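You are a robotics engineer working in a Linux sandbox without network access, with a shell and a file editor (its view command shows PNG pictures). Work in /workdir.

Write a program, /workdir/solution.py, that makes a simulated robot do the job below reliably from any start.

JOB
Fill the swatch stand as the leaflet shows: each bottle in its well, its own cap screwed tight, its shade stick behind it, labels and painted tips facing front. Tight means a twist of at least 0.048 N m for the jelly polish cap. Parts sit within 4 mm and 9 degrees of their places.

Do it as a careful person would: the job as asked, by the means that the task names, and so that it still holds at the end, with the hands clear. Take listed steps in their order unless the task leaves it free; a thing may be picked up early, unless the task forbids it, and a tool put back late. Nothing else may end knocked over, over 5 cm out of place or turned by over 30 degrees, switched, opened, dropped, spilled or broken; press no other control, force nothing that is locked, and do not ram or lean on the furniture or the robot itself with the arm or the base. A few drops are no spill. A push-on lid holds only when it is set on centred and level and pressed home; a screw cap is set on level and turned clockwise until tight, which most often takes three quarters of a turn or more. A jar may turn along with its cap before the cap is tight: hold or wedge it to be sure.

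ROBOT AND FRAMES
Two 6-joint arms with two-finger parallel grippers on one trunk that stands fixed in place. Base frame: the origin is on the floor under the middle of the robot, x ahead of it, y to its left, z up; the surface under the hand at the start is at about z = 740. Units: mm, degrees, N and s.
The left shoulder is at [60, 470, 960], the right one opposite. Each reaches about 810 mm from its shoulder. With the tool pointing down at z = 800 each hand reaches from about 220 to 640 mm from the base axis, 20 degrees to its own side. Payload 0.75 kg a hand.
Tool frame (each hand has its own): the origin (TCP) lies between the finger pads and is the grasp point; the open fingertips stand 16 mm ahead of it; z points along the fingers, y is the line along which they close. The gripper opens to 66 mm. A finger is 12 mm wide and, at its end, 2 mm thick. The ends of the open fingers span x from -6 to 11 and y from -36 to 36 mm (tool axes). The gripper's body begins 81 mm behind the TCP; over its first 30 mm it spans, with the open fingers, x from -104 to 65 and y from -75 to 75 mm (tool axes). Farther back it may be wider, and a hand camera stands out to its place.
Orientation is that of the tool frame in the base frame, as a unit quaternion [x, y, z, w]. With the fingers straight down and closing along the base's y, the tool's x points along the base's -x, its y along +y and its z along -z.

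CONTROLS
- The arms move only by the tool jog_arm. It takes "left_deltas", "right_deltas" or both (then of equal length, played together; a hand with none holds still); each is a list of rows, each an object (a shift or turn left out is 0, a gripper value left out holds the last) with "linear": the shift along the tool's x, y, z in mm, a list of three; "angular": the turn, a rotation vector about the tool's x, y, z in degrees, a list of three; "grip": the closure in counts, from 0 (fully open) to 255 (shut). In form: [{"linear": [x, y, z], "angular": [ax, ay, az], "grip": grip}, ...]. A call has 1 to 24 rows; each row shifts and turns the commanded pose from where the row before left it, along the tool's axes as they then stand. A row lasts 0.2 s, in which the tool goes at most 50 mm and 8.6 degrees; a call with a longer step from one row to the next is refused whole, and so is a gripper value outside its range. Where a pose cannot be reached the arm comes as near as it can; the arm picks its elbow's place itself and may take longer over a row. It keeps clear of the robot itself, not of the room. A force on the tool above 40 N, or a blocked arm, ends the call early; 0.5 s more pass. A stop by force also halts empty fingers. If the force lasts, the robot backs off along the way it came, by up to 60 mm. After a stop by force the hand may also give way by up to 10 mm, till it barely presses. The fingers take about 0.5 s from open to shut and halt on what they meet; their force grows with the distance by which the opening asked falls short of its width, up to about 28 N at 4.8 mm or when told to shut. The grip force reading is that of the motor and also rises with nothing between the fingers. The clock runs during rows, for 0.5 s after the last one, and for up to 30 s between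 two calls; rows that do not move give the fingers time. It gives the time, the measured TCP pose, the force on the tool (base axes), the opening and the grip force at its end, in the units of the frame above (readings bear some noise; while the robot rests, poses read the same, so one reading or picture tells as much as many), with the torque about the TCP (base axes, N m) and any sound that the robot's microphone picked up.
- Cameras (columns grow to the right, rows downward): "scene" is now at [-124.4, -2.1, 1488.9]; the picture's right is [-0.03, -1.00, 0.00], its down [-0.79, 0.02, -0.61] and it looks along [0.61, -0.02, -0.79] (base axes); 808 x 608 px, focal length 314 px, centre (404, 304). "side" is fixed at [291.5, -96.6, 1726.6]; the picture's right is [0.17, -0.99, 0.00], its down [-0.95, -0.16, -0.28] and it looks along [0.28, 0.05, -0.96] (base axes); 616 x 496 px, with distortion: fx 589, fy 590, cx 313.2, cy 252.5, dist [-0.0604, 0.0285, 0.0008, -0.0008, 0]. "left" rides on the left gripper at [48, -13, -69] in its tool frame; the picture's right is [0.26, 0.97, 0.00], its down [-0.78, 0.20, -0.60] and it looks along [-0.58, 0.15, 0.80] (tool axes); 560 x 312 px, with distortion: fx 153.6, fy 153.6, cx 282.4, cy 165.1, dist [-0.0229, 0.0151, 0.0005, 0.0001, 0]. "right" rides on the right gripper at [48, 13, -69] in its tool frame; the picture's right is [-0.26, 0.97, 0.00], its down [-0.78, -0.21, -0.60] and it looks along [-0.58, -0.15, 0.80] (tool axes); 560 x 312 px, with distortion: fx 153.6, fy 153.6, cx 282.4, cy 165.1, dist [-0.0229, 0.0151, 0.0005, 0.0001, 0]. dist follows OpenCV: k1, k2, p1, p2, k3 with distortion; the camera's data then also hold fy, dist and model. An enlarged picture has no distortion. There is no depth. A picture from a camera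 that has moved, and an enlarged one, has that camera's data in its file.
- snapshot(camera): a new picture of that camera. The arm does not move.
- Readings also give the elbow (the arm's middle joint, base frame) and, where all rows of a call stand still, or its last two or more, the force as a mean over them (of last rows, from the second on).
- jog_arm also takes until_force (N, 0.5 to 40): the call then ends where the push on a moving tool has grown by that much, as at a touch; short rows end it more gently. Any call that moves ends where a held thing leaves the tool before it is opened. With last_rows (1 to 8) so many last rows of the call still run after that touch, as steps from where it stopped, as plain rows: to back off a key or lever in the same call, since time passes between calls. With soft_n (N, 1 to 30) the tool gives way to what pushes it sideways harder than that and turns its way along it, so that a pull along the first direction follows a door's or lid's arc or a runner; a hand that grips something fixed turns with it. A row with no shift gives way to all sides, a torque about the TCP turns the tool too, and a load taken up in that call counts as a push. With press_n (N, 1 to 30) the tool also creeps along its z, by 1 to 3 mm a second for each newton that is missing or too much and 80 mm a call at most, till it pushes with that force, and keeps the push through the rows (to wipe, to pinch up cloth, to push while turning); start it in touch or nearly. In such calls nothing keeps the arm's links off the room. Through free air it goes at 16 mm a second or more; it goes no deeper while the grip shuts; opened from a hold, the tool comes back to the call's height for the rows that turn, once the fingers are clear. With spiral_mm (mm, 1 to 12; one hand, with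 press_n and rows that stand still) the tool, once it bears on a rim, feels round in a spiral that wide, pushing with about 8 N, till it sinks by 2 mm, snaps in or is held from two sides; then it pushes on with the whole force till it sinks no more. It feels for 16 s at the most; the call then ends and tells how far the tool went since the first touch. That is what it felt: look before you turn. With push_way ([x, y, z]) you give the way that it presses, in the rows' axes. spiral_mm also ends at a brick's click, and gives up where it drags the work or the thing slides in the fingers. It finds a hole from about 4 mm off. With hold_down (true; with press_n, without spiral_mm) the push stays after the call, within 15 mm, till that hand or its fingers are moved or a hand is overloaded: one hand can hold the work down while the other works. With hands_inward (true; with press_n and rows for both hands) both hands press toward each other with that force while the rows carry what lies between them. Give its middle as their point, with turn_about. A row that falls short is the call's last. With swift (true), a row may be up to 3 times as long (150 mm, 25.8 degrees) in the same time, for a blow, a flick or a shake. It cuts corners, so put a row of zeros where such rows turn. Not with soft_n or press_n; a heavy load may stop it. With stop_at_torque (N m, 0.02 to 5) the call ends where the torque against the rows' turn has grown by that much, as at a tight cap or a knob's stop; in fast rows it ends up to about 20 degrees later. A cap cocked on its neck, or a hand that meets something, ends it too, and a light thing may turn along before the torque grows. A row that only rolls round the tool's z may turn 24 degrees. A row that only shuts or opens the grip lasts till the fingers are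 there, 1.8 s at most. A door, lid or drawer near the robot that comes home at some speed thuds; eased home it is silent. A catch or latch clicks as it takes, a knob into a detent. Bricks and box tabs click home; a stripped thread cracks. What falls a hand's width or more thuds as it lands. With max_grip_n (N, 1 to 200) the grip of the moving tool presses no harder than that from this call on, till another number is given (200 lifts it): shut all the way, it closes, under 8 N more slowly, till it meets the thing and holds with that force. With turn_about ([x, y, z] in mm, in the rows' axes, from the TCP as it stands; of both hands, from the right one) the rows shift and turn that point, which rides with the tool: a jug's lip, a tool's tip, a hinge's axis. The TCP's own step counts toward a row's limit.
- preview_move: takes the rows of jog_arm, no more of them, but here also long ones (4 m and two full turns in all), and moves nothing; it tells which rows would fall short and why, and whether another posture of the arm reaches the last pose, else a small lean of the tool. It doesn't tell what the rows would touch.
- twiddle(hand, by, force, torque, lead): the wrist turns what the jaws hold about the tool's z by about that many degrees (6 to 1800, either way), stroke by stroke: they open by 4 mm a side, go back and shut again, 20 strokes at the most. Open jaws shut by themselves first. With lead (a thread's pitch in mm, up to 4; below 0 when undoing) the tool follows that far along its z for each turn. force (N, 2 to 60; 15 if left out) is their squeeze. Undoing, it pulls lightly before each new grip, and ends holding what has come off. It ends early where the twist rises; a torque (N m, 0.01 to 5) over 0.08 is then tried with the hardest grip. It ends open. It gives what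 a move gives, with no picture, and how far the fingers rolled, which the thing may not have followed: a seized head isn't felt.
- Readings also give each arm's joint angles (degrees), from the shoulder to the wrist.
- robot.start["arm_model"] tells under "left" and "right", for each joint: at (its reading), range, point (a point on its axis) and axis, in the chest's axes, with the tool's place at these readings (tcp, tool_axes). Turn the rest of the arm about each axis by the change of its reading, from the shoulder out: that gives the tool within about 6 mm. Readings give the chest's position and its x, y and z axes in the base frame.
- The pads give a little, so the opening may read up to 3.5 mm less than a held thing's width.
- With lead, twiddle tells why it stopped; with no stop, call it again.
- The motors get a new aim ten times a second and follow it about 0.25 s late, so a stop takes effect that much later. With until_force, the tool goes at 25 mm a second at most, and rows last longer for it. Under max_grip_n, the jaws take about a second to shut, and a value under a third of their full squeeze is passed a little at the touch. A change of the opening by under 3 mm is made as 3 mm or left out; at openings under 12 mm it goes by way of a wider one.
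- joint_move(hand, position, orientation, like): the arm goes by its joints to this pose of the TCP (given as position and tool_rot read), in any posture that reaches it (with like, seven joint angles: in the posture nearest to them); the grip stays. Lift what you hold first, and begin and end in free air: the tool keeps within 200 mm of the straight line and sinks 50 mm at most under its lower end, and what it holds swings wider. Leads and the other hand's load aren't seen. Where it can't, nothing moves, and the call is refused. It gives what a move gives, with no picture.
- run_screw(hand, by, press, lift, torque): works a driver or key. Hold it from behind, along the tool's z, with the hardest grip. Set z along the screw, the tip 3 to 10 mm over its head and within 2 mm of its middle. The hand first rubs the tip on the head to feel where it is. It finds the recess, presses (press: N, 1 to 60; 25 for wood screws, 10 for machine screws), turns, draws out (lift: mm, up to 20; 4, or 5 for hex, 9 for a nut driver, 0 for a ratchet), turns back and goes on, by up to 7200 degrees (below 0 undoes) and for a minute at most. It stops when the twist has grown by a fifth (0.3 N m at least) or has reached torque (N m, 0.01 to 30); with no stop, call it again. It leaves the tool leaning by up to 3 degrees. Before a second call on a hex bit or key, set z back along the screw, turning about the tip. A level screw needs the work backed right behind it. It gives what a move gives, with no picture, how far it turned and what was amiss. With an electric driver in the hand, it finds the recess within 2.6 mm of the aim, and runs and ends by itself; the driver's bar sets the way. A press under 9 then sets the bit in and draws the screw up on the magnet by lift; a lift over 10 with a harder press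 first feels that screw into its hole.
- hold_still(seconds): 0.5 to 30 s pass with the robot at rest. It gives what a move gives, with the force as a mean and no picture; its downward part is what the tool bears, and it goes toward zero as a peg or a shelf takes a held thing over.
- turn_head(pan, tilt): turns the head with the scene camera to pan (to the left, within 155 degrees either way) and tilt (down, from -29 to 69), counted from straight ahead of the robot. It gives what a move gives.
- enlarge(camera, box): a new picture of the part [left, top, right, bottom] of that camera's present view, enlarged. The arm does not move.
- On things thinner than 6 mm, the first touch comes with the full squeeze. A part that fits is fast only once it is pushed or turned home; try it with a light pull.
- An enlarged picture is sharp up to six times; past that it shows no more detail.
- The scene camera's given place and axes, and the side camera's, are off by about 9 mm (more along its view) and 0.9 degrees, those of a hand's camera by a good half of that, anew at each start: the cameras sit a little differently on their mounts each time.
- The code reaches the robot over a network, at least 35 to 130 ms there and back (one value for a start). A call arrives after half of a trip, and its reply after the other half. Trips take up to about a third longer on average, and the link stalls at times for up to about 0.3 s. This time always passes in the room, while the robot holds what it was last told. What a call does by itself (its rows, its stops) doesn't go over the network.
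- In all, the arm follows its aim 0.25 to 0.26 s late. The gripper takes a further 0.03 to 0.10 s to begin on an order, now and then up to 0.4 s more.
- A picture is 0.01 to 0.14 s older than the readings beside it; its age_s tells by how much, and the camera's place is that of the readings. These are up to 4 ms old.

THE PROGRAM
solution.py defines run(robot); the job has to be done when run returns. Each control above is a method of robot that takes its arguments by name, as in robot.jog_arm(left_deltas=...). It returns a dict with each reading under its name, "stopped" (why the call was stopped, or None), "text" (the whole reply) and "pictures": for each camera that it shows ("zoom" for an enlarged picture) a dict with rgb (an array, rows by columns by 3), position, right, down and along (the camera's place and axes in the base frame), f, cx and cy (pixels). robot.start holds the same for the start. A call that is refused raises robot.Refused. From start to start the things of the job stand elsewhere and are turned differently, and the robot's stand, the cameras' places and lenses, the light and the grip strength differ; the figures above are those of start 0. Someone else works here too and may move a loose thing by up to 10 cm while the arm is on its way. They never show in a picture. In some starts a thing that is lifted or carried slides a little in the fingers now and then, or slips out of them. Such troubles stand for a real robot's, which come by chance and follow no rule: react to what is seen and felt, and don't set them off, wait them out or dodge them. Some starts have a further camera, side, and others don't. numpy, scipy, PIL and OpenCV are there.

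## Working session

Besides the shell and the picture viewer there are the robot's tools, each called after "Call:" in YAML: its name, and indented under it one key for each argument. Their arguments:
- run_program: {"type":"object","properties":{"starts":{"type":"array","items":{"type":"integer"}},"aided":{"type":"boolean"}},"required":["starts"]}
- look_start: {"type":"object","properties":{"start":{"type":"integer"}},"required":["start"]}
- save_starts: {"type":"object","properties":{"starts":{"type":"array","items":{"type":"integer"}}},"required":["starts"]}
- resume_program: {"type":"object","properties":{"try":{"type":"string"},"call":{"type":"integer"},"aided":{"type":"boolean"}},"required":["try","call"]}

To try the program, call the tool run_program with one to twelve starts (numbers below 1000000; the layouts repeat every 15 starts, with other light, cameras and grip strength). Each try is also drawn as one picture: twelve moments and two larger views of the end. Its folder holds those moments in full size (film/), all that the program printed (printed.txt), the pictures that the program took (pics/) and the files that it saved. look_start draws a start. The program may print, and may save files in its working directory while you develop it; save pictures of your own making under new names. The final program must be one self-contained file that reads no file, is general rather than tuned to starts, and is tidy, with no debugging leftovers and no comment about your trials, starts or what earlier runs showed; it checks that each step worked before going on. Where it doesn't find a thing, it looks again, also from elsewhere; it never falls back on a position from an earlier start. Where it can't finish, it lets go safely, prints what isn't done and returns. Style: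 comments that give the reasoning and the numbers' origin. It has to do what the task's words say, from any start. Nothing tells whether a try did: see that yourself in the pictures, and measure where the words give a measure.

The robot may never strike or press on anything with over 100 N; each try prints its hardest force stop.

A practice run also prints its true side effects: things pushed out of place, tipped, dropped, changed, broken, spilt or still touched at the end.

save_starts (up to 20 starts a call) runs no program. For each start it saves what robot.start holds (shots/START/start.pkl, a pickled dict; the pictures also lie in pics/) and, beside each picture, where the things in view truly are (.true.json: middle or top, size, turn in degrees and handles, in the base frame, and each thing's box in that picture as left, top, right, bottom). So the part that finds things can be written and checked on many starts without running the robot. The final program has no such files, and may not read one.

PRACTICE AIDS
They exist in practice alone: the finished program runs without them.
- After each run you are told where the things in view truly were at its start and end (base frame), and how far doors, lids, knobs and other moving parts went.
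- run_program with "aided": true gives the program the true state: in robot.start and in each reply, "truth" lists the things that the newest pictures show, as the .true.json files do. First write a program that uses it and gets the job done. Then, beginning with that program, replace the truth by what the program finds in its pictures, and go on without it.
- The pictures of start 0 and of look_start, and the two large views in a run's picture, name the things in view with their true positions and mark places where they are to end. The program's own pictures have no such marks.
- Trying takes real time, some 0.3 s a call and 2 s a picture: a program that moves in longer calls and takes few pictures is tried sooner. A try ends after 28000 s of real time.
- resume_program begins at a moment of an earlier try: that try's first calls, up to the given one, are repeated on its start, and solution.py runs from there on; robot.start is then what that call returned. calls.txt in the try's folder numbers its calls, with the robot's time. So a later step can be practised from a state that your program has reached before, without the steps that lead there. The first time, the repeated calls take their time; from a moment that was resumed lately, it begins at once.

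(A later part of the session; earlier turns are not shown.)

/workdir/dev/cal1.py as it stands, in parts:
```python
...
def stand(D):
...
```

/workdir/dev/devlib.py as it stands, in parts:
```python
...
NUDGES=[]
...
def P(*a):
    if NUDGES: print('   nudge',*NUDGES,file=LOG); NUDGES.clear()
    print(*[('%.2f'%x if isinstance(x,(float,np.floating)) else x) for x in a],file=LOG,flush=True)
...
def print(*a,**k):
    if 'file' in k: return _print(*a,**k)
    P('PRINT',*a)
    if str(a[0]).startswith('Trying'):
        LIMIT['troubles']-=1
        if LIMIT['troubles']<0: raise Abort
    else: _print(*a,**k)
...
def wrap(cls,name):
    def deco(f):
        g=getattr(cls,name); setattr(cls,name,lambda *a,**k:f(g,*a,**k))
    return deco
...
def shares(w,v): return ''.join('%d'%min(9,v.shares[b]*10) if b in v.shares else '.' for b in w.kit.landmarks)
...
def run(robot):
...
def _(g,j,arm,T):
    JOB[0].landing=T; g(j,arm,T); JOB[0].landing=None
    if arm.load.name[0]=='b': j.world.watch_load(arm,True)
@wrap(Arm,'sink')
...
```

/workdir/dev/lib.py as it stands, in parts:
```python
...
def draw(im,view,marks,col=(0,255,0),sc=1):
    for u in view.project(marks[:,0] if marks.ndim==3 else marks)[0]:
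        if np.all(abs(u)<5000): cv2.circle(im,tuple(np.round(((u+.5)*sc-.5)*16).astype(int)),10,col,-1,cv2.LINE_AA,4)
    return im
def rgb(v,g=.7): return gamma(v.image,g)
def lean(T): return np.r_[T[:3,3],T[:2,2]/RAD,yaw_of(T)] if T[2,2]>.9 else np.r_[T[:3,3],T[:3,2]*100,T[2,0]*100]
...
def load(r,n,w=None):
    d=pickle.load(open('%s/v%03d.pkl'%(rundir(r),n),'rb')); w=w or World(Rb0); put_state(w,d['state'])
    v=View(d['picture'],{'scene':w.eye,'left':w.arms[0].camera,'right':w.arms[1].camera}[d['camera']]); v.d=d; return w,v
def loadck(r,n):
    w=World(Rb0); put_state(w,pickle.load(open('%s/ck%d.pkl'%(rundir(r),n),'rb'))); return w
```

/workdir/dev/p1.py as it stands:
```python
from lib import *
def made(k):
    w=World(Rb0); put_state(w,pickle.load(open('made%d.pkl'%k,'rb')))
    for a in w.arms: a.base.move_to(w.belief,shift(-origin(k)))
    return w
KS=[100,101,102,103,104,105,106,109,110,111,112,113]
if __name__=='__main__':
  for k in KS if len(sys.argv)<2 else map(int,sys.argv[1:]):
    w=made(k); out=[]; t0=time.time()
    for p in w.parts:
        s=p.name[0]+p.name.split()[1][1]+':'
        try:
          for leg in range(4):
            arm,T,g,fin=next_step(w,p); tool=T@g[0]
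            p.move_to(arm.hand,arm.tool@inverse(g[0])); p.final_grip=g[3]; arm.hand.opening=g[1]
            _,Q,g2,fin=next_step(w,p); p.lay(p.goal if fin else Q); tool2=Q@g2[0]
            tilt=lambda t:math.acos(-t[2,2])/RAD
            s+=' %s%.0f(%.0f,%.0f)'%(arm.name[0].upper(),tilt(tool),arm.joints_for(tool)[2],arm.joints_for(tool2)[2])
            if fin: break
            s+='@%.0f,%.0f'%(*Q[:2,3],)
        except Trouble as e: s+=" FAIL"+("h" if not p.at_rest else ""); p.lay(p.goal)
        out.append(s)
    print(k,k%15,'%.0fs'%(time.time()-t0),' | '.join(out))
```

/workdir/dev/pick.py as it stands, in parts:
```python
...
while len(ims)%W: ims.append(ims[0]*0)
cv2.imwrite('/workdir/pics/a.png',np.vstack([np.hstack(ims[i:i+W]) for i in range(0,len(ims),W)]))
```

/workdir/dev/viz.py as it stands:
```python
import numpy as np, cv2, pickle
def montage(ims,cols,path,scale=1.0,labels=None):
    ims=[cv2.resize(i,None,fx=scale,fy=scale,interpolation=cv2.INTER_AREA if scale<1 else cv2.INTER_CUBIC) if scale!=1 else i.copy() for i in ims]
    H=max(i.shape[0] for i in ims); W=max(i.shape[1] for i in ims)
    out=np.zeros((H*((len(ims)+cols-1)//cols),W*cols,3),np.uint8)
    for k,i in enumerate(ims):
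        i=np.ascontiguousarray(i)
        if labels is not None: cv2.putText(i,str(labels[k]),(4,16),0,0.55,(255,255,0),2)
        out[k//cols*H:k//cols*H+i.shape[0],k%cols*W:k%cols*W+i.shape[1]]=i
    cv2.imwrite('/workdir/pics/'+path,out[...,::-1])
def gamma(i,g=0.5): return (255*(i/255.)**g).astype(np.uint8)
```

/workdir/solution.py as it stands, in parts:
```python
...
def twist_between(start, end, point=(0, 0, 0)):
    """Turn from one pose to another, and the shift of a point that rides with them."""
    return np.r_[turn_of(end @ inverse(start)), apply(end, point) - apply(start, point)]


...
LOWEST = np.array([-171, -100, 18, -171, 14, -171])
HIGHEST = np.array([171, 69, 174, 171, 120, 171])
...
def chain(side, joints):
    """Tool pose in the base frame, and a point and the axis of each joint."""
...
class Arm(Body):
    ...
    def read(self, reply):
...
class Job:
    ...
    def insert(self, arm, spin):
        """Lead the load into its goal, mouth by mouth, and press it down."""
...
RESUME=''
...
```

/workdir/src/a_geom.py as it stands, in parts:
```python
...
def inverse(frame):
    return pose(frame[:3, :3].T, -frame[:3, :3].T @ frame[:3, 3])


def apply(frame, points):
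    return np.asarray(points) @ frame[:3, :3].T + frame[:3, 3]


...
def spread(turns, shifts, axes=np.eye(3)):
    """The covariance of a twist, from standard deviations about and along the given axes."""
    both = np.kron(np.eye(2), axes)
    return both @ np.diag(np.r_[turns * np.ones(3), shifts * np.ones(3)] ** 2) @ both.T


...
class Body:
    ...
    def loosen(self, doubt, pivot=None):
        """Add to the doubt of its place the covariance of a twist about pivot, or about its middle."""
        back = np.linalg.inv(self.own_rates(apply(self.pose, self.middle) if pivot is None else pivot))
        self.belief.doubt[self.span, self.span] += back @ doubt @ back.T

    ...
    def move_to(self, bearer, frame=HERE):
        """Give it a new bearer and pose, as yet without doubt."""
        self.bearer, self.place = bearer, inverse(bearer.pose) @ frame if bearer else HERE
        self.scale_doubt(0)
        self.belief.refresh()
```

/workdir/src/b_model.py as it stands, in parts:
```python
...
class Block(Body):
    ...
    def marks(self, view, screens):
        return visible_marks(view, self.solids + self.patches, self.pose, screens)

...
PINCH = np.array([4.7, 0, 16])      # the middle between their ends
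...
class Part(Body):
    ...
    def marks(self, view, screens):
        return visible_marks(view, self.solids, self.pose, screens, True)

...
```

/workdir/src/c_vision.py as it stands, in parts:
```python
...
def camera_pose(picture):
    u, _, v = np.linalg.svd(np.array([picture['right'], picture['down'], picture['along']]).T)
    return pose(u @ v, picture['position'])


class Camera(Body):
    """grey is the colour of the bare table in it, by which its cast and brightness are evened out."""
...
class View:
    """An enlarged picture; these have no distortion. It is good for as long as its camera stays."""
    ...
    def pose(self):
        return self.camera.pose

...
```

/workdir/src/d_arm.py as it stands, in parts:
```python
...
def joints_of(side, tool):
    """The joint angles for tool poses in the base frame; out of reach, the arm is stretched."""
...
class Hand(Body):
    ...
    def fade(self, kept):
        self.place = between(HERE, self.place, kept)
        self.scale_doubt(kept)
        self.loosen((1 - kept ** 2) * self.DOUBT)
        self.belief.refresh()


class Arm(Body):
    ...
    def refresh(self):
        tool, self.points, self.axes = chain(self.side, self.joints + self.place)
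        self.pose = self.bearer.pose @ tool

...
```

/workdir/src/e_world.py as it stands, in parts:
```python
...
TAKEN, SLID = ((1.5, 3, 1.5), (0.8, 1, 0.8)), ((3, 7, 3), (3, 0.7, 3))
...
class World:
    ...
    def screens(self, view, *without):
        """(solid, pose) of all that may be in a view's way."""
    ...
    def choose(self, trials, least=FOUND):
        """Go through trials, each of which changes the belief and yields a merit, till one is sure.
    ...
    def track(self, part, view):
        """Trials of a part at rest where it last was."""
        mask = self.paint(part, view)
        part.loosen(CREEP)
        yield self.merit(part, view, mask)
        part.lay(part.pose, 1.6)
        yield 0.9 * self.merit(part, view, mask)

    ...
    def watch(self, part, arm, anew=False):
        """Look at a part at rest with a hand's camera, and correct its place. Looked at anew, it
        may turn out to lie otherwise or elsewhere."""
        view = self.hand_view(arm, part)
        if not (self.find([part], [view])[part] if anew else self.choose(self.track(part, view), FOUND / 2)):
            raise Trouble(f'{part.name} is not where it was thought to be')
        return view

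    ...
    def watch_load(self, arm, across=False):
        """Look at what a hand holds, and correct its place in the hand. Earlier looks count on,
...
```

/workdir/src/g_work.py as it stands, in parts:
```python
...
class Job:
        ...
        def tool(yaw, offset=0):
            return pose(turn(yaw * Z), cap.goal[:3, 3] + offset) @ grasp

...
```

```bash
cd /workdir; cat dev/lib.py; cat > dev/r4.py <<'E'
# replay of recorded pictures (clean run) on the state of a dev run
from lib import *
import json
from PIL import Image
D='/workdir/runs/048_start750012/pics/'
def pic(n):
    j=json.load(open(D+f'{n}_zoom.json')); j['rgb']=np.array(Image.open(D+f'{n}_zoom.png').convert('RGB')); return j
d=pickle.load(open('/workdir/runs/055_start750012/ck365.pkl','rb'))
print(d['start'].keys())
for n in (401,403,405,408,411,412,414,415,421,422,424,425,433,434,444,445,450): 
    j=pic(n); print(n,j['position'],j['along'],j['f'])
for n in range(153,168):
    j=pickle.load(open(f'/workdir/runs/055_start750012/v{n}.pkl','rb'))['picture']; print(n,j['position'],j['along'],j['f'])
E
cd dev; python r4.py
```

```text
import glob,pickle,sys,time,os
for _f in sorted(glob.glob('/workdir/src/[a-y]_*.py')): exec(compile(open(_f).read(),_f,'exec'))
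from viz import *
np.set_printoptions(precision=2,suppress=True,linewidth=200)
def draw(im,view,marks,col=(0,255,0),sc=1):
    for u in view.project(marks[:,0] if marks.ndim==3 else marks)[0]:
        if np.all(abs(u)<5000): cv2.circle(im,tuple(np.round(((u+.5)*sc-.5)*16).astype(int)),10,col,-1,cv2.LINE_AA,4)
    return im
def rgb(v,g=.7): return gamma(v.image,g)
def lean(T): return np.r_[T[:3,3],T[:2,2]/RAD,yaw_of(T)] if T[2,2]>.9 else np.r_[T[:3,3],T[:3,2]*100,T[2,0]*100]
def origin(k): return np.array([583.5 if k%15 in(3,12,13,14) else 533.5,-98 if k%15==11 else -48,772])
class Rb0:
    start=pickle.load(open('/workdir/shots/0/start.pkl','rb'))
def put_state(w,d):
    B=w.belief.bodies; w.clutter=[Solid(c,spacing=6) for c in d['clutter']]
    for b,x in zip(B,d['extra']): b.__dict__.update(x)
    w.belief.restore((d['doubt'],[(None if i is None else w.belief if i<0 else B[i],p) for i,p in d['bodies']]))
def rundir(r): return sorted(glob.glob('/workdir/runs/'+r+'*'))[-1]
def load(r,n,w=None):
    d=pickle.load(open('%s/v%03d.pkl'%(rundir(r),n),'rb')); w=w or World(Rb0); put_state(w,d['state'])
    v=View(d['picture'],{'scene':w.eye,'left':w.arms[0].camera,'right':w.arms[1].camera}[d['camera']]); v.d=d; return w,v
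def loadck(r,n):
    w=World(Rb0); put_state(w,pickle.load(open('%s/ck%d.pkl'%(rundir(r),n),'rb'))); return w
dict_keys(['left_position', 'left_tool_rot', 'left_force', 'left_wrist_torque', 'left_gripper_width', 'left_grip_force', 'left_joint angles', 'left_elbow', 'right_position', 'right_tool_rot', 'right_force', 'right_wrist_torque', 'right_gripper_width', 'right_grip_force', 'right_joint angles', 'right_elbow'])
401 [461.0, -423.2, 843.5] [0.6523, 0.733, 0.1927] 228.8
403 [470.3, -413.9, 818.9] [0.6466, 0.7401, 0.1845] 228.9
405 [473.6, -406.4, 799.7] [0.6501, 0.7363, 0.1873] 228.9
408 [473.9, -405.4, 838.2] [0.6456, 0.7404, 0.1869] 228.9
411 [536.2, -15.2, 853.0] [0.6269, 0.7683, 0.1294] 228.9
412 [421.0, 460.4, 1066.9] [0.3474, -0.9282, -0.1331] 682.9
414 [533.2, -10.9, 846.5] [0.6352, 0.7577, 0.1497] 228.9
415 [421.0, 460.4, 1066.8] [0.3473, -0.9282, -0.1332] 676.9
421 [531.3, -8.8, 836.6] [0.6329, 0.761, 0.1428] 228.9
422 [421.0, 460.4, 1066.7] [0.3473, -0.9282, -0.1333] 682.4
424 [533.9, -8.8, 831.2] [0.6157, 0.7672, 0.1799] 228.9
425 [421.0, 460.4, 1066.7] [0.3473, -0.9282, -0.1333] 682.4
433 [539.7, -10.3, 828.5] [0.6151, 0.7613, 0.205] 228.9
434 [421.1, 460.5, 1066.5] [0.3473, -0.9282, -0.1335] 688.1
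444 [540.3, -21.1, 821.6] [0.6353, 0.7702, 0.0566] 228.9
445 [421.1, 460.5, 1066.4] [0.3473, -0.9282, -0.1335] 717.0
450 [520.5, -18.1, 823.8] [0.6213, 0.781, 0.0642] 228.8
153 [ 459.5 -422.1  844. ] [0.65 0.73 0.19] 228.8
154 [ 470.3 -413.5  818.3] [0.65 0.74 0.18] 228.9
155 [ 473.8 -407.1  801.2] [0.65 0.74 0.18] 228.9
156 [ 474.5 -405.7  839.4] [0.65 0.74 0.18] 228.9
157 [536.2 -13.5 853.9] [0.63 0.77 0.11] 228.9
158 [ 420.8  460.2 1066.3] [ 0.35 -0.93 -0.13] 667.9
159 [535.  -15.7 846.8] [0.63 0.76 0.15] 228.9
160 [ 420.9  460.2 1066.3] [ 0.35 -0.93 -0.13] 677.8
161 [533.6 -15.8 839.8] [0.63 0.77 0.14] 228.9
162 [ 420.9  460.2 1066.2] [ 0.35 -0.93 -0.13] 687.0
163 [534.9 -14.4 823.9] [0.62 0.77 0.16] 228.9
164 [ 420.9  460.2 1066.1] [ 0.35 -0.93 -0.13] 696.3
165 [535.1 -15.3 814.7] [0.62 0.77 0.16] 228.9
166 [ 420.9  460.2 1066. ] [ 0.35 -0.93 -0.13] 695.4
167 [530.  -21.9 835.5] [0.62 0.77 0.17] 228.8
```

```bash
cd /workdir; cat > dev/r4.py <<'E'
# replay of recorded pictures (clean run) on the state of a dev run
from lib import *
import json
from PIL import Image
D='/workdir/runs/048_start750012/pics/'
def pic(n):
    j=json.load(open(D+f'{n}_zoom.json')); j['rgb']=np.array(Image.open(D+f'{n}_zoom.png').convert('RGB')); return j
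w=loadck('055_start750012',365); d=pickle.load(open('/workdir/runs/055_start750012/ck365.pkl','rb'))
mount={a.name:inverse(pose(Rotation.from_quat(d['start'][a.name+'_tool_rot']).as_matrix(),d['start'][a.name+'_position']))@camera_pose(d['pics'][a.name]) for a in w.arms}
Q=[]; VIEWS=[]
def look(cam,*a):
    v=View(pic(Q.pop(0)),cam); VIEWS.append(v); return v
Camera.look=look
def go(arm,n,calls=2):
    T=camera_pose(pic(n))@inverse(mount[arm.name]); b=arm.joints; arm.joints=joints_of(arm.side,T); arm.reading=T; w.belief.refresh()
    way=np.linalg.norm(arm.joints-b)/60; arm.hand.fade(math.exp(-0.03*calls-way-way**2))
L,Rr=w.arms; cap=w.parts[6]; bot=w.parts[0]
FITS=[]; _fit=World.fit
def fit(s,v,b):
    r=_fit(s,v,b)
    if b in s.parts: FITS.append('%.2f'%r)
    return r
World.fit=fit
IMS=[]
def rep(tag):
    print(tag,*[''.join('%d'%min(9,v.shares[b]*10) if b in v.shares else '.' for b in w.kit.landmarks) for v in VIEWS],'/'.join(FITS),'cap',lean(cap.pose),'tip',apply(cap.pose,-24*Z),'neck',apply(bot.pose,40*Z),'stand',lean(w.kit.stand.pose)[[0,1,5]])
    for v in VIEWS:
        im=rgb(v); sc=w.screens(v)
        for b in w.kit.landmarks: draw(im,v,b.marks(v,sc)[::2],(255,255,0))
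        for p in (cap,bot): draw(im,v,p.marks(v,w.screens(v,p)))
        IMS.append(im[::-1,::-1])
    VIEWS.clear(); FITS.clear()
Rr.hand.opening=29
for n in (401,403,405):
    go(Rr,n); Q.append(n); w.watch(cap,Rr); rep(n)
Rr.hand.opening=15.2; cap.move_to(Rr.hand,cap.pose); cap.loosen(spread(*TAKEN,Rr.tool[:3,:3]),apply(Rr.tool,PINCH))
go(Rr,408); Q.append(408); w.watch_load(Rr); rep(408); IMS.clear()
go(L,412)
for n in (411,414,421,424,433,444):
    go(Rr,n); Q[:]=[n,n+1]; print('   prior tip',apply(cap.pose,-24*Z)); v=w.watch_load(Rr,True)
    if n==411: print(w.choose(w.track(bot,v)))
    rep(n)
import cv2
ims=[cv2.resize(np.ascontiguousarray(i),(660,368)) for i in IMS]
cv2.imwrite('/workdir/pics/a.png',np.vstack([np.hstack(ims[0:6:2]),np.hstack(ims[1:6:2])])[...,::-1])
E
cd dev; python r4.py
```

```text
401 96994 0.85/0.87 cap [ -60.35 -280.47    5.26    0.52   -0.14   -0.01] tip [ -60.56 -280.41  -18.74] neck [ -0.13 115.74  27.55] stand [-0.63  0.95  0.04]
403 969.5 0.90 cap [ -60.67 -280.25    5.37    0.55   -0.27   -0.  ] tip [ -60.9  -280.14  -18.63] neck [ -0.33 115.81  27.55] stand [-0.83  1.02  0.04]
405 968.0 0.64/0.63 cap [ -60.71 -280.17    5.24    0.44   -0.23    0.01] tip [ -60.89 -280.08  -18.76] neck [ -0.38 115.81  27.55] stand [-0.88  1.02  0.04]
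408 96995 0.71/0.71/0.71 cap [ -59.51 -278.7    44.34   -1.23   -0.41    0.05] tip [ -59.   -278.53   20.34] neck [ -0.56 115.85  27.55] stand [-1.03  1.05  0.06]
   prior tip [  0.4  113.5   37.49]
0.0
411 98.6. 98.5. 0.89/0.73/0.83/0.75 cap [  1.28 115.1   61.04   0.31   1.4    0.37] tip [  1.15 114.51  37.05] neck [ -0.04 115.73  27.55] stand [-0.59  0.94  0.02]
   prior tip [ -0.72 118.64  32.42]
414 96.5. 98.5. 0.88/0.71/0.89/0.70/0.89/0.70 cap [ -0.36 118.61  56.32  -0.13   0.47  -0.4 ] tip [ -0.31 118.41  32.32] neck [  0.16 115.69  27.55] stand [-0.41  0.89  0.  ]
   prior tip [ -2.88 120.65  21.69]
421 96.7. 98.5. 0.78/0.67/0.86/0.49/0.86/0.56 cap [ -2.32 119.65  45.7    0.74   0.65  -0.6 ] tip [ -2.63 119.37  21.7 ] neck [  0.36 115.35  27.55] stand [-0.22  0.56  0.  ]
   prior tip [ -1.   121.7   19.21]
424 97.7. 98.5. 0.88/0.65/0.89/0.72/0.86/0.57 cap [ -1.21 121.56  42.95  -0.47  -0.9    0.7 ] tip [ -1.01 121.94  18.95] neck [  0.49 115.2   27.55] stand [-0.11  0.4  -0.01]
   prior tip [  4.88 121.49  18.5 ]
433 96.8. 98.5. 0.67/0.53/0.85/0.47/0.87/0.53 cap [  5.55 122.15  42.93  -2.63  -6.28   0.6 ] tip [  6.65 124.78  19.1 ] neck [  0.91 114.99  27.55] stand [ 0.28  0.2  -0.03]
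   prior tip [  8.56 109.04  -1.21]
444 96.5. 98.5. 1.00/0.64 cap [  8.22 107.36  22.93   0.     1.45   0.43] tip [  8.22 106.76  -1.07] neck [  0.54 114.94  27.55] stand [-0.02  0.14  0.01]
```

View /workdir/pics/a.png

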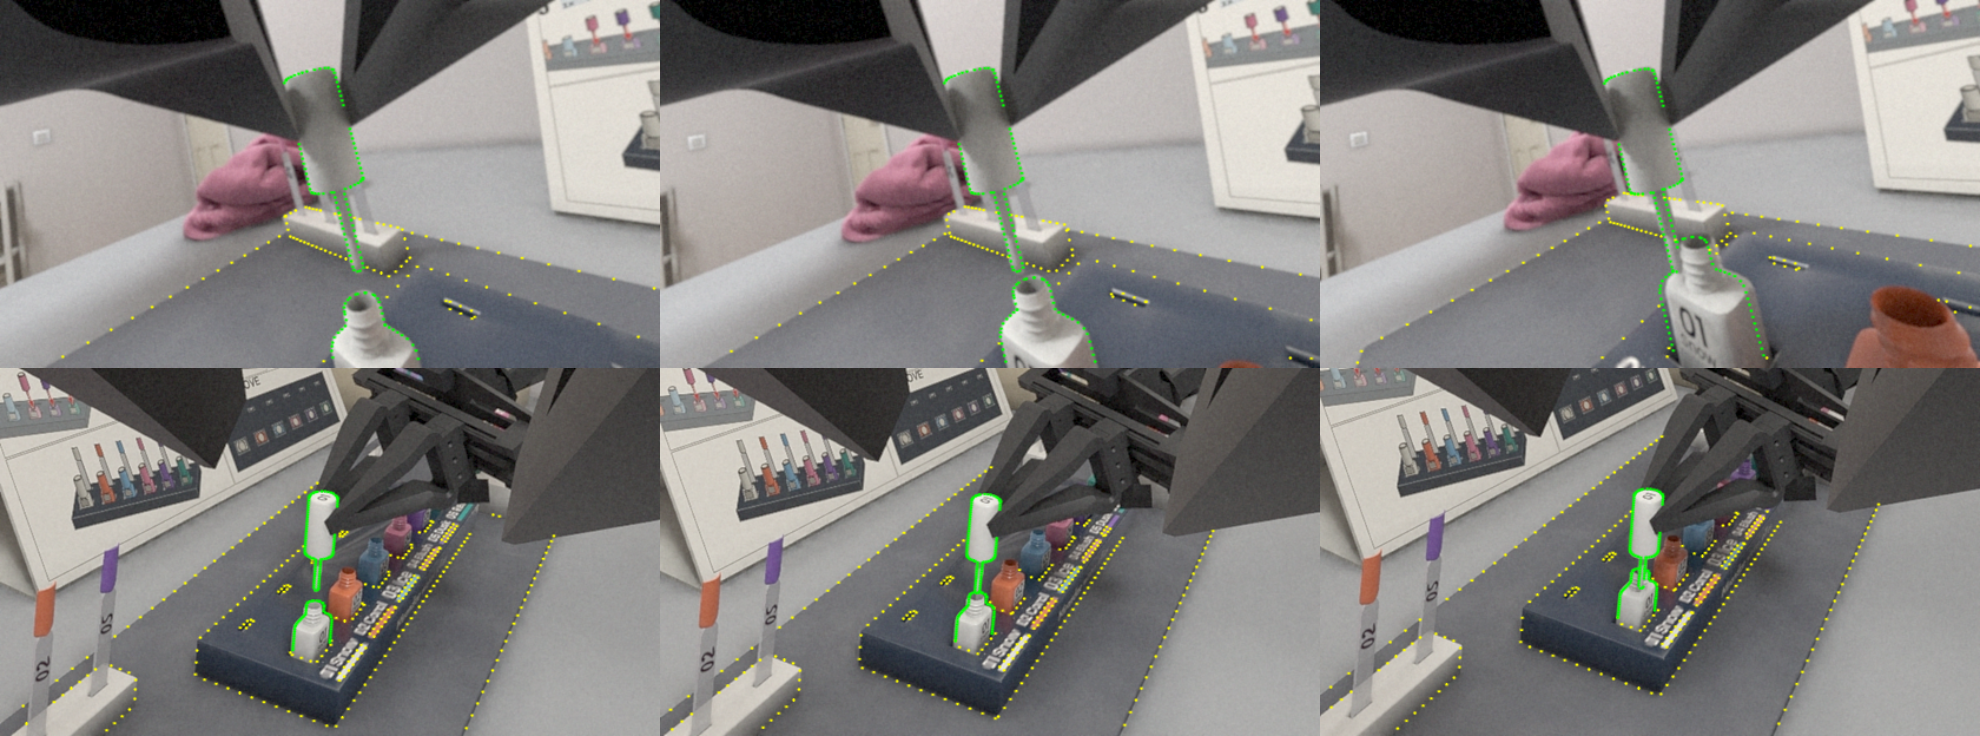

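```bash
cd /workdir; ls runs/048_start750012/pics | grep png | awk -F_ '$1<=100' | tr '\n' ' '; echo; awk '/^TAKE bottle 02/{exit} 1' runs/055_start750012/out.txt | cut -c1-220 | tail -22; grep -h "see .* at \[ *-\?[0-9]\.[0-9] *11[0-9]\.[0-9] *-1[0-9]" runs/04[1-6]_*/out.txt runs/05*/out.txt | awk '{print}' | sed 's/.*#[0-9]* //' | cut -c1-150 | head -60
```

```text
000_left.png 000_right.png 000_scene.png 000_side.png 005_zoom.png 006_zoom.png 008_zoom.png 009_zoom.png 010_zoom.png 011_zoom.png 013_zoom.png 014_zoom.png 015_zoom.png 016_zoom.png 017_zoom.png 018_zoom.png 019_zoom.png 023_zoom.png 025_zoom.png 027_zoom.png 030_zoom.png 032_zoom.png 035_zoom.png 037_zoom.png 045_zoom.png 047_zoom.png 049_zoom.png 052_zoom.png 054_zoom.png 057_zoom.png 059_zoom.png 068_zoom.png 071_zoom.png 073_zoom.png 077_zoom.png 079_zoom.png 080_zoom.png 083_zoom.png 084_zoom.png 089_zoom.png 090_zoom.png 094_zoom.png 098_zoom.png 100_zoom.png 
  cal 16 79705 [ 0.1 -0.6 -0.  -1.  -0.2 -1.1] bias [ 0.1 -0.4 -1.  -2.5 -1.7 -1. ] base [595.9 -51.3 780.7   0.1   0.    0.4] stand [ 0.1  0.2 -0. ]
  cal 17 879.6 [ 0.7  0.4 -0.  -0.1  1.  -0. ] bias [ 0.1 -0.6 -0.9 -2.3 -1.4 -0.6] base [595.3 -52.3 781.6   0.1   0.1   0. ] stand [ 0.1  0.2 -0. ]
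  cal 18 989.5 [-0.1 -0.1  0.2  1.1 -0.8  0.4] bias [ 0.1 -0.3 -1.2 -2.4 -1.3 -0.5] base [596.3 -51.5 781.4   0.1   0.   -0.2] stand [ 0.1  0.1 -0. ]
TAKE bottle 01 Snow  #52 clock 108 real 139 cpu 36 stand [ 0.1  0.1 -0. ]
 plan left tilt 36 res 16 elbow 85 [-11. 235. -24.   0.   0.  -1.]  cpu 0.2
  see 19 #56 .7.7. 2.1 0.88/0.88/0.19 d [ 0.1 -0.   0.2 -0.1  0.   0.1] at [-11.  235.1 -23.9   0.   -0.   -0.5] 
   nudge (-0.2 -0.6 1)
  see 20 #58 .7.9. 1.8 0.85/0.88 d [ 0.   0.1  0.3 -0.2  0.   0. ] at [-11.2 235.1 -23.9   0.1  -0.   -0.1] 
   nudge (0.5 -1.5 0)
  glance 21 ...9. 6.0
  shut 21.40 19.70
  held 22 #63 99.0. 0.7 0.76/0.73/0.57 d [-1.1  0.8  0.7 -0.2 -1.4  1. ] at [-10.2 236.1   5.3   1.1   0.9   1.4] 
PUT bottle 01 Snow  #63 clock 130 real 165 cpu 38 stand [ 0.1  0.1 -0. ]
 plan left tilt 37 res 22 elbow 50 [  0. 115. -13.   0.   0.  -0.] final cpu 0.1
  held 23 24 #66 98.6. 1.4 98.6. 4.5 0.71/0.84/0.65/0.61/0.81/0.39 d [ 0.2 -0.2 -0.  -0.2  0.6 -1.4] at [  0.7 114.9  21.    0.   -0.1  -0.3] 
   nudge (-0.9 -0.3 0)
  held 25 26 #69 99.6. 0.6 98.6. 0.2 0.71/0.82/0.72/0.76/0.80/0.77 d [ 0.1  0.  -0.1 -0.2  0.4 -0.5] at [ -0.2 114.1   4.6   0.2   0.2  -0. ] 
   nudge (-0.5 -0.3 0) v(-0.5 0.3 -2.2) w(-0.8 0.5 -5.1)
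  held 27 28 #74 98.7. 0.2 98.7. 0.0 0.64/0.89/0.89/0.78/0.87/0.76 d [-0.   0.1  0.   0.3  0.2  0. ] at [ -0.7 115.9  -5.    0.8  -0.3   0.1] 
  ENTERED 8
  lower [-0.  -0.  -0.   0.7 -0.5  1.7] at [  0.6 115.  -12.3]
  see 29 #78 98.6. 0.3 0.88/0.91 d [ 0.2  0.1  0.1  0.1 -0.2  0.6] at [ -0.1 115.3 -12.4   0.1  -0.2   0.1] 
98.7. 0.3 0.96 d [ 0.1  0.3  0.7  0.1 -0.4  0.9] at [ -0.5 115.2 -12.1   0.3  -0.1   0.9] 
98.6. 0.5 0.96 d [ 0.3  0.   0.6  0.1 -0.4  0.8] at [  0.2 115.1 -12.2   0.   -0.3   0.6] 
98.8. 0.4 0.98 d [ 0.3  0.  -0.2  0.1 -0.5  0.6] at [ -0.5 115.1 -12.4   0.   -0.3  -0. ] 
98.5. 0.4 0.94 d [ 0.2 -0.1 -0.8 -0.1 -0.4  0.6] at [  0.4 114.9 -12.4  -0.1  -0.2  -0.8] 
98.6. 0.1 1.00 d [ 0.2 -0.1  0.9  0.1 -0.6  0.7] at [ -0.1 114.9 -12.3  -0.1  -0.2   0.9] 
98... 0.2 0.98 d [ 0.5  0.4  1.8  0.1 -0.7  1.1] at [ -1.3 115.2 -11.9   0.4  -0.5   2.1] 
98.6. 0.2 1.00 d [ 0.1 -0.   1.4  0.1 -0.1  0.6] at [  0.2 115.8 -12.4  -0.   -0.1   1.4] 
97.8. 0.4 1.00 d [ 0.3 -0.   1.1 -0.  -0.3  0.4] at [ -0.2 115.4 -12.6  -0.   -0.3   1.2] 
98.6. 0.1 0.96 d [ 0.2 -0.1  0.8 -0.  -0.1  0.5] at [ -0.8 115.2 -12.5  -0.1  -0.2   1.1] 
98.7. 0.3 0.93 d [ 0.2  0.1  0.8 -0.  -0.6  0.8] at [ -0.5 114.6 -12.2   0.1  -0.2   0.9] 
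98.6. 0.4 0.98 d [-0.  -0.1 -0.1 -0.3  0.5  0.4] at [ -0.1 116.4 -12.6  -0.1   0.    0. ] 
98.5. 0.3 0.92 d [-0.   0.1  0.8  0.  -0.2  0.8] at [ -0.7 115.6 -12.2   0.1   0.    1. ] TRUE-est [ 1.1 -0.6 -0.8] y-89.0 t0
88.6. 0.3 1.00 d [ 0.2 -0.1  1.1  0.1 -0.4  0.6] at [ -0.2 115.4 -12.4  -0.1  -0.2   1.1] 
87.6. 0.2 0.95 d [ 0.2  0.3  1.1  0.1 -0.5  0.9] at [ -0.3 114.9 -12.1   0.3  -0.2   1. ] 
98.6. 0.4 0.97 d [ 0.5  0.2  1.5 -0.2 -0.7  0.7] at [ -0.7 115.1 -12.3   0.2  -0.5   1.7] 
98.6. 0.3 0.88/0.91 d [ 0.2  0.1  0.1  0.1 -0.2  0.6] at [ -0.1 115.3 -12.4   0.1  -0.2   0.1] 
```

```bash
cd /workdir; cat dev/fake.py | head -70; cat > /tmp/q.py <<'E'
import pickle
d=pickle.load(open('/workdir/shots/0/start.pkl','rb'))
print(d.keys()); print({k:(v if k!='rgb' else v.shape) for k,v in d['pictures']['left'].items()})
E
python /tmp/q.py; cat runs/048_start750012/pics/000_left.json; head -20 runs/048_start750012/calls.txt; ls shots
```

```text
# kinematic dry run with faked vision: catches crashes and bad ways
from p1 import *
import traceback
k=int(sys.argv[1]); st=pickle.load(open('made%d.pkl'%k,'rb'))
class Rb:
    Refused=KeyError
    def __init__(s):
        s.start=pickle.load(open('../shots/0/start.pkl','rb')); s.r=dict(s.start); s.t=0; s.n=0
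        s.T={h:pose(Rotation.from_quat(s.r[h+'_tool_rot']).as_matrix(),s.r[h+'_position']) for h in('left','right')}
    def jog_arm(s,**k):
        for h in s.T:
            for row in k.get(h+'_deltas',[]):
                s.T[h]=s.T[h]@pose(turn(row.get('angular',[0,0,0])),row.get('linear',[0,0,0])); s.t+=.2
                if 'grip' in row: s.r[h+'_gripper_width']=66*(1-row['grip']/255) if row['grip']<255 else s.r[h+'_gripper_width']-13.5; s.t+=1
            s.r[h+'_position']=s.T[h][:3,3]; s.r[h+'_tool_rot']=Rotation.from_matrix(s.T[h][:3,:3]).as_quat(); s.r[h+'_wrist_torque']=[0,0,.1]; s.r[h+'_joint angles']=np.insert(joints_of(1 if h=='left' else -1,s.T[h]),2,0)
        s.t+=.6; s.n+=1; s.r['stopped']=None; return dict(s.r)
    def hold_still(s,seconds): return s.jog_arm()
    def turn_head(s,**k): pass
    def joint_move(s,hand,position,orientation,**k): s.T[hand]=pose(Rotation.from_quat(orientation).as_matrix(),position); return s.jog_arm()
rb=Rb(); Arm.SAG=Arm.FRICTION=Arm.WEIGHT=np.zeros(6)
def fk(w):
    put_state(w,st)
    for a in w.arms: a.base.move_to(w.belief,shift(-origin(k))); a.read(rb.r)
    return True
class V:
    class shares:
        get=lambda *a:1
def pic(*a): rb.t+=2; return V
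World.find_kit=fk; World.survey=pic; World.calibrate_camera=lambda *a:True; World.hand_view=World.watch=World.watch_load=pic; World.track=lambda *a:iter(())
for n in('take','put','tighten'):
    def f(j,p,g=getattr(Job,n),n=n,**k):
        t=time.time(); c=rb.t; g(j,p,**k); print(n[:2]+p.name[0]+str(p.shade+1),'%.0f/%.0f'%(time.time()-t,rb.t-c),end='; ')
    setattr(Job,n,f)
sw=Arm.swing
def swing(a,*st):
    L=sys._getframe(1).f_locals
    if 'best' in L and L['best'][0]>1.5: print('\nSHORT %.1f'%L['best'][0],a.name,a.tool[:3,3].round(),a.tool_at(st[-1])[:3,3].round())
    sw(a,*st)
Arm.swing=swing
ps=Job.plan_strokes
def f(j,c): r=ps(j,c); print('[',r[0].name,'%.0f'%(math.acos(-r[1][2,2])/RAD),*r[2:],end=']'); return r
Job.plan_strokes=f
run(rb); print(rb.t,rb.n)
dict_keys(['stopped', 'text', 'clock', 'left_position', 'left_tool_rot', 'left_force', 'left_wrist_torque', 'left_gripper_width', 'left_grip_force', 'left_joint angles', 'left_elbow', 'right_position', 'right_tool_rot', 'right_force', 'right_wrist_torque', 'right_gripper_width', 'right_grip_force', 'right_joint angles', 'right_elbow', 'chest position', 'chest axes', 'head pan, tilt', 'pictures', 'arm_model'])
{'position': array([ 214.1,  112.2, 1142.4]), 'right': array([-0.2552,  0.9668,  0.0129]), 'down': array([0.7789, 0.1977, 0.595 ]), 'along': array([ 0.5728,  0.1619, -0.8036]), 'f': 153.6, 'cx': 282.4, 'cy': 165.1, 'fy': 153.6, 'dist': array([-0.0229,  0.0151,  0.0005,  0.0001,  0.    ]), 'model': 'radial', 'age_s': 0.024, 'rgb': (312, 560, 3)}
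{"position": [366.4, 765.2, 1015.1], "right": [-0.2569, 0.9662, -0.0219], "down": [0.7968, 0.2246, 0.5609], "along": [0.5468, 0.1266, -0.8276], "f": 153.6, "cx": 282.4, "cy": 165.1, "fy": 153.6, "dist": [-0.0229, 0.0151, 0.0005, 0.0001, 0], "model": "radial", "age_s": 0.094}1 2.0 s joint_move
2 4.7 s joint_move
3 5.8 s turn_head
4 5.9 s enlarge
5 14.0 s enlarge
6 14.8 s enlarge
7 15.1 s enlarge
8 15.5 s enlarge
9 21.9 s enlarge
10 22.1 s enlarge
11 22.3 s enlarge
12 22.6 s enlarge
13 22.8 s enlarge
14 23.0 s enlarge
15 23.3 s enlarge
16 23.7 s enlarge
17 38.4 s jog_arm
18 40.4 s jog_arm
19 40.5 s enlarge
20 41.8 s jog_arm
0
1
10
11
12
13
14
2
3
4
5
6
7
8
9
```

```bash
cd /workdir; cat > dev/post.py <<'E'
# post-mortem of a clean run: its own program is replayed on its recorded pictures
import os,sys,glob,json,pickle
os.environ['OMP_NUM_THREADS']=os.environ['OPENBLAS_NUM_THREADS']='1'
from PIL import Image
RUN='/workdir/runs/'+sys.argv[1]; LAST=int(sys.argv[2]); OUT='/workdir/runs/p'+sys.argv[1]; os.makedirs(OUT,exist_ok=True); os.chdir(OUT)
exec(open(sys.argv[3] if len(sys.argv)>3 else RUN+'/solution.py').read()); exec(open('/workdir/dev/devlib.py').read()); RESUME=''
def pic(n):
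    j=json.load(open(n[:-3]+'json')); j['rgb']=np.array(Image.open(n).convert('RGB')); j['n']=int(os.path.basename(n).split('_')[0]); return j
FILES=sorted(glob.glob(RUN+'/pics/*_zoom.png'),key=lambda f:int(os.path.basename(f).split('_')[0]))
S0=pickle.load(open('/workdir/shots/0/start.pkl','rb'))
rd=lambda s,h:pose(Rotation.from_quat(s[h+'_tool_rot']).as_matrix(),s[h+'_position'])
MOUNT={h:inverse(rd(S0,h))@camera_pose(S0['pictures'][h]) for h in('left','right')}
class Rb:
    Refused=KeyError
    def __init__(s):
        s.start=dict(S0,pictures={c:pic(RUN+f'/pics/000_{c}.png') for c in('left','right','scene')}); s.r=s.start
        for h in MOUNT: s.set(h,camera_pose(s.start['pictures'][h])@inverse(MOUNT[h]))
        s.r=dict(s.start)
    def set(s,h,T): s.r.update({h+'_position':T[:3,3],h+'_tool_rot':Rotation.from_matrix(T[:3,:3]).as_quat(),h+'_joint angles':np.insert(joints_of(1 if h=='left' else -1,T),2,0)})
    def jog_arm(s,**k):
        for arm in JOB[0].arms:
            for row in k.get(arm.name+'_deltas',[]):
                w=arm.name+'_gripper_width'
                if 'grip' in row: s.r[w]=66*(1-row['grip']/255) if row['grip']<255 else s.r[w]-14
                elif getattr(arm,'end',None) is not None: s.set(arm.name,chain(arm.side,arm.end)[0])
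            s.r[arm.name+'_wrist_torque']=[0,0,.1]
        return dict(s.r,stopped=None)
    def hold_still(s,seconds): return s.jog_arm()
    def turn_head(s,**k): return {}
    def joint_move(s,hand,position,orientation,**k): s.set(hand,pose(Rotation.from_quat(orientation).as_matrix(),position)); return s.jog_arm()
    def enlarge(s,camera,box):
        while True:
            p=pic(FILES.pop(0)); x,y,z=p['position']
            if p['n']>LAST: raise Abort
            if camera=='scene':
                if z>1300: break
            elif z<1300:
                arm=JOB[0].arms[camera=='right']; T=camera_pose(p)@inverse(MOUNT[camera]); d=np.linalg.norm((T-arm.reading)[:3,3])
                if d<70:
                    s.set(camera,T); arm.read(s.r); NUDGES.append('[%d:%.0f]'%(p['n'],d)); break
            P('SKIP',p['n'],camera)
        return dict(pictures=dict(zoom=p))
@wrap(Arm,'follow')
def _(g,arm,path): arm.end=np.clip(path[-1],LOWEST-2,HIGHEST); g(arm,path)
@wrap(World,'choose')
def _(g,w,*a):
    r=g(w,*a)
    if sys._getframe(2).f_code.co_name=='put': P('  bottle track',r,*[apply(b.pose,40*Z) for b in w.parts[:1]])
    return r
run(Rb())
E
time python dev/post.py 048_start750012 460; grep -c SKIP runs/p048_start750012/out.txt; awk '/^TAKE cap/{f=1} f' runs/p048_start750012/out.txt | cut -c1-220
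```

```text
ABORT
116
real	1m4.493s
user	0m45.946s
sys	0m1.306s
```

```bash
cd /workdir; grep -v SKIP runs/p048_start750012/out.txt | cut -c1-260 | tail -50; grep SKIP runs/p048_start750012/out.txt | head -5
```

```text
   nudge [68:1]
  see 19 #56 98.7. 2.4 0.92 d [ 0.  -0.  -0.1 -0.1 -0.   0.1] at [-11.  235.1 -23.9  -0.    0.   -0.1] 
   nudge (0.2 -0.2 -0) [71:1]
  see 20 #58 .8.8. 1.4 0.88/0.82 d [ 0.1  0.   0.1 -0.1 -0.1  0.1] at [-11.  235.  -23.8   0.   -0.   -0. ] 
   nudge (0.1 -0.1 -0) [73:1]
  glance 21 ...9. 6.9
  shut 20.94 0.00
   nudge [77:3]
  held 22 #63 98.0. 3.5 0.76/0.77/0.63 d [-0.9  2.2  0.6  2.4 -0.3  1.1] at [ -8.5 234.4   5.3   2.3   1.    0.6] 
PUT bottle 01 Snow  #63 clock 0 real 48 cpu 38 stand [ 0.   0.1 -0. ]
 plan left tilt 38 res 23 elbow 52 [  0. 115. -13.   0.   0.  -0.] final cpu 0.1
   nudge [79:1] [80:6]
  held 23 24 #66 98.6. 2.5 98.6. 4.0 0.83/0.81 d [ 0.1  0.2 -0.1  0.1  0.5 -2.2] at [  1.1 114.6  20.8   0.3  -0.1  -0.5] 
   nudge (0.0 -0.0 0) [83:0] [84:0]
  held 25 26 #69 99.5. 0.9 98.6. 0.4 0.90/0.81 d [-0.4  1.2 -0.  -0.8  0.5 -0.7] at [  0.1 114.6   4.4   1.3   0.4  -0. ] 
   nudge (0.1 -0.0 0) v(-0.7 0.7 -4.0) [89:1] [90:1]
  held 27 28 #73 98.8. 1.2 98.6. 0.5 0.86/0.86 d [-0.3  1.1 -0.3  0.3 -0.6 -0.8] at [ -0.7 115.2  -4.7   1.6  -0.1  -0.3] 
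  ENTERED 7
  lower [-0.   0.  -0.   0.1 -0.   0.1] at [ -0.3 114.9 -13.9]
   nudge [94:2]
  see 29 #77 99.6. 1.9 0.96 d [ 0.1  0.1 -0.2  0.   0.   0.7] at [ -0.4 115.  -12.3   0.1  -0.1  -0.2] 
TAKE bottle 02 Coral  #78 clock 0 real 51 cpu 40 stand [-0.4 -0.1 -0. ]
 plan left tilt 28 res 15 elbow 83 [-56. 172. -24.  -0.   0. -35.]  cpu 0.2
   nudge [98:1]
  see 30 #80 96.8. 1.7 0.97 d [ 0.1 -0.1 -0.   0.2  0.2 -0. ] at [-55.9 172.4 -24.   -0.1  -0.1 -35.4] 
   nudge (0.0 0.0 0) [100:1]
  see 31 #82 96.7. 0.6 1.00 d [ 0.1 -0.1 -0.2  0.  -0.1 -0. ] at [-55.9 172.3 -24.   -0.1  -0.2 -35.6] 
   nudge (0.0 -0.0 0) [102:0]
  glance 32 96... 0.5
  shut 19.91 0.00
   nudge [106:1]
  held 33 #87 95.7. 1.7 0.97 d [ 0.7  0.7 -0.2  0.9 -0.3 -1.2] at [-54.9 171.9   2.8   0.6  -1.  -35.8] 
PUT bottle 02 Coral  #87 clock 0 real 54 cpu 42 stand [ 0. -0. -0.]
 plan left tilt 29 res 29 elbow 77 [-66. 163. -24.   0.   0.   0.]  cpu 0.1
   nudge [108:1] [109:1]
  held 34 35 #90 99.5. 2.4 98.6. 0.8 0.80/0.93 d [ 0.1  0.2 -0.  -0.8  1.2  1.4] at [-66.4 164.6  -1.9   0.4  -0.3  -0.2] 
   nudge (0.1 -0.1 -0) [112:1] [113:0]
  held 36 37 #93 99.5. 0.9 97.6. 0.1 0.71/0.97 d [ 0.1  0.3 -0.5 -0.4 -0.5  0.3] at [-66.4 162.6 -16.7   0.3  -0.   -0.5] 
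   nudge (0.0 -0.0 -0) [115:2] [116:0]
  held 38 39 #96 99.5. 2.0 97.6. 0.2 0.68/0.97 d [ 0.1  0.2 -0.3 -1.  -1.6  0.2] at [-66.9 161.5 -20.9   0.2  -0.1  -0.3] 
   nudge L13.1>-10.0 [121:23]
   nudge [136:1]
  held 40 41 #99 98.5. 23.4 88.7. 0.5 0.00/0.00/0.00/0.96/0.00/0.99 d [-0.3 -1.9  0.8  2.1 -2.8 11.8] at [-68.2 162.  -22.2  -0.8  -0.6   0.5] 
   nudge [280:60]
  see 42 #102 97.6. 58.8 0.00/0.00 d [0. 0. 0. 0. 0. 0.] at [-68.4 161.8 -24.   -0.   -0.    0.5] 
PRINT Trying again, since bottle 02 Coral is not where it was thought to be.
RECOVER  #102 clock 0 real 62 cpu 46 stand [-0.3 -0.3  0. ]
LOOK_ROUND  #107 clock 0 real 62 cpu 46 stand [-0.3 -0.3  0. ]
ABORT
END #110 clock 0 real 63 cpu 47 pics 51
SKIP 124 right
SKIP 127 right
SKIP 129 right
SKIP 132 right
SKIP 135 right
```

```bash
cd /workdir; sed -i "s/    if arm.load.name\[0\]=='b': j.world.watch_load(arm,True)//" dev/devlib.py; time python dev/post.py 048_start750012 460; grep -c SKIP runs/p048_start750012/out.txt; awk '/^TAKE cap/{f=1} f' runs/p048_start750012/out.txt | cut -c1-220; grep -m3 -B6 SKIP runs/p048_start750012/out.txt | cut -c1-200
```

```text
ABORT
90
  see 64 #158 95.0. 6.2 0.74/0.77 d [-0.1  0.   0.1 -0.2 -0.2  0. ] at [-131.5  114.2  -32.     0.1   -0.1   14.4] 
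   nudge (0.4 0.5 -0) [189:1]
  glance 65 99.0. 2.5
   nudge (0.0 0.1 0) [192:28]
  glance 66 95.0. 27.4
   nudge (-0.1 0.2 0)
SKIP 194 right
SKIP 195 right
SKIP 198 right
real	1m28.272s
user	1m7.662s
sys	0m1.314s
```

```bash
cd /workdir; python - <<'E'
s=open('dev/post.py').read()
s=s.replace("exec(open(sys.argv[3] if len(sys.argv)>3 else RUN+'/solution.py').read());","""exec(open(sys.argv[3] if len(sys.argv)>3 else RUN+'/solution.py').read().replace("if np.linalg.norm(twist_between(arm.tool, part.pose @ tool, PINCH)[3:] * (1, 1, 0.6)) < 1.5:","if not next_near(arm):"))
def next_near(arm): return np.linalg.norm((camera_pose(pic(FILES[0]))@inverse(MOUNT[arm.name])-arm.reading)[:3,3])<12
pass;""")
open('dev/post.py','w').write(s)
E
time python dev/post.py 048_start750012 460; grep -c SKIP runs/p048_start750012/out.txt; awk '/^TAKE cap/{f=1} f' runs/p048_start750012/out.txt | cut -c1-220; grep -m3 -B6 SKIP runs/p048_start750012/out.txt | cut -c1-200
```

```text
ABORT
0
TAKE cap 01 Snow  #350 clock 0 real 130 cpu 121 stand [-0.6  0.4 -0. ]
 plan right tilt 65 res 24 elbow 114 [ -61. -280.    6.   -0.    0.   60.]  cpu 0.0
   nudge [401:4]
  see 141 #355 75994 1.3 0.85/0.87 d [ 0.5  0.7  0.   0.7 -0.1 -0.3] at [ -60.  -280.5    5.2    0.5   -0.4   -0. ] 
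   nudge (0.3 -0.1 -0) [403:1]
  see 142 #357 969.5 1.0 0.90 d [ 0.1 -0.1  0.  -0.5  0.3  0.2] at [ -60.6 -280.1    5.4    0.4   -0.6    0. ] 
   nudge (0.3 -0.0 -0) [405:0]
  glance 143 968.0 0.7
  shut 15.51 0.00
   nudge [408:3]
  held 144 #362 96995 3.5 0.70/0.72/0.72 d [ 0.1 -1.7 -0.   0.7  1.5  3.5] at [ -59.5 -278.7   44.4   -1.4   -0.5    0. ] 
PUT cap 01 Snow  #362 clock 0 real 135 cpu 126 stand [-1.2  0.6  0. ]
 plan right tilt 64 res 7 elbow 47 [ -1. 116.  20.   0.   0.   0.] final cpu 0.0
   nudge [411:1] [412:1]
  held 145 146 #366 98.6. 0.8 97.6. 1.1 0.88/0.73 d [-0.4  0.3  0.  -0.1  0.1 -0.5] at [  0.9 114.7  61.2   0.2   1.4   0.3] 
  bottle track 0.00 [ -0.5 115.4  27.7]
   nudge (0.1 -0.2 0) [414:3] [415:0]
  held 147 148 #369 96.5. 2.9 98.6. 0.5 0.88/0.71/0.89/0.69/0.89/0.68 d [-0.3 -0.2 -0.5 -1.3  2.2  0.2] at [ -0.8 118.3  56.4  -0.3   0.4  -0.4] 
   nudge (0.0 -0.1 0) v(-0.5 -0.5 -4.0) [421:6] [422:0]
  held 149 150 #373 96.5. 6.3 98.5. 0.3 0.88/0.71/0.87/0.65/0.87/0.66 d [-0.2  0.  -0.3 -2.3  5.3 -1.7] at [ -3.1 120.3  45.4   0.4   0.6  -0.2] 
  ENTERED 7
   nudge (-0.0 0.0 0) [424:12] [425:0]
  held 151 152 #376 96.6. 11.7 98.6. 0.2 0.88/0.65/0.86/0.55/0.88/0.75 d [ 1.  -0.6  0.8 -2.1  5.5 10.5] at [ -1.8 121.7  42.7  -0.7  -0.9   0.9] 
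   nudge (-0.0 0.0 0) v(-0.6 -0.5 -4.0) [433:20] [434:0]
  held 153 154 #380 96.6. 19.3 98.6. 0.2 0.77/0.59/0.91/0.65/0.90/0.71 d [ 6.5 -3.3  1.   6.   7.2 19.3] at [  5.1 122.1  42.3  -2.9  -6.1   0.9] 
   nudge ^(6.0 7.4 22.3) (-0.1 0.3 1) v(-0.8 -0.3 -4.0) [444:10] [445:0]
  held 155 156 #385 96.4. 9.8 98.6. 0.1 1.00/0.77 d [-1.3 -0.6 -0.   8.2 -7.4 -0.2] at [  7.4 107.8  22.8  -0.3   2.    0.1] 
  ENTERED 12
  lower [-0.1 -0.  -0.  -0.1 -0.1  0.3] at [ -0.8 115.2  19.3]
   nudge [450:17]
  see 157 #389 46.0. 15.7 0.60/0.59 d [ 0.2  0.5  0.   0.7 -0.2 -1.1] at [ -0.2 115.1  18.9   0.5  -0.2   0.1] 
TIGHTEN cap 01 Snow  #390 clock 0 real 142 cpu 133 stand [-0.6  0.4  0.1]
 strokes left tilt 44 10 -80
   nudge [459:2]
  see 158 #397 97.0. 10.0 0.36/0.47 d [-0.  -0.   0.1 -0.1  0.1  0. ] at [ -0.3 115.1  18.9   0.5  -0.2   0.2] 
PRINT Trying again, since cap 01 Snow is not where it was thought to be.
RECOVER  #397 clock 0 real 143 cpu 134 stand [-0.6  0.4  0.2]
LOOK_ROUND  #402 clock 0 real 143 cpu 134 stand [-0.6  0.4  0.2]
ABORT
END #405 clock 0 real 143 cpu 134 pics 167
real	2m24.504s
user	2m12.695s
sys	0m1.349s
```

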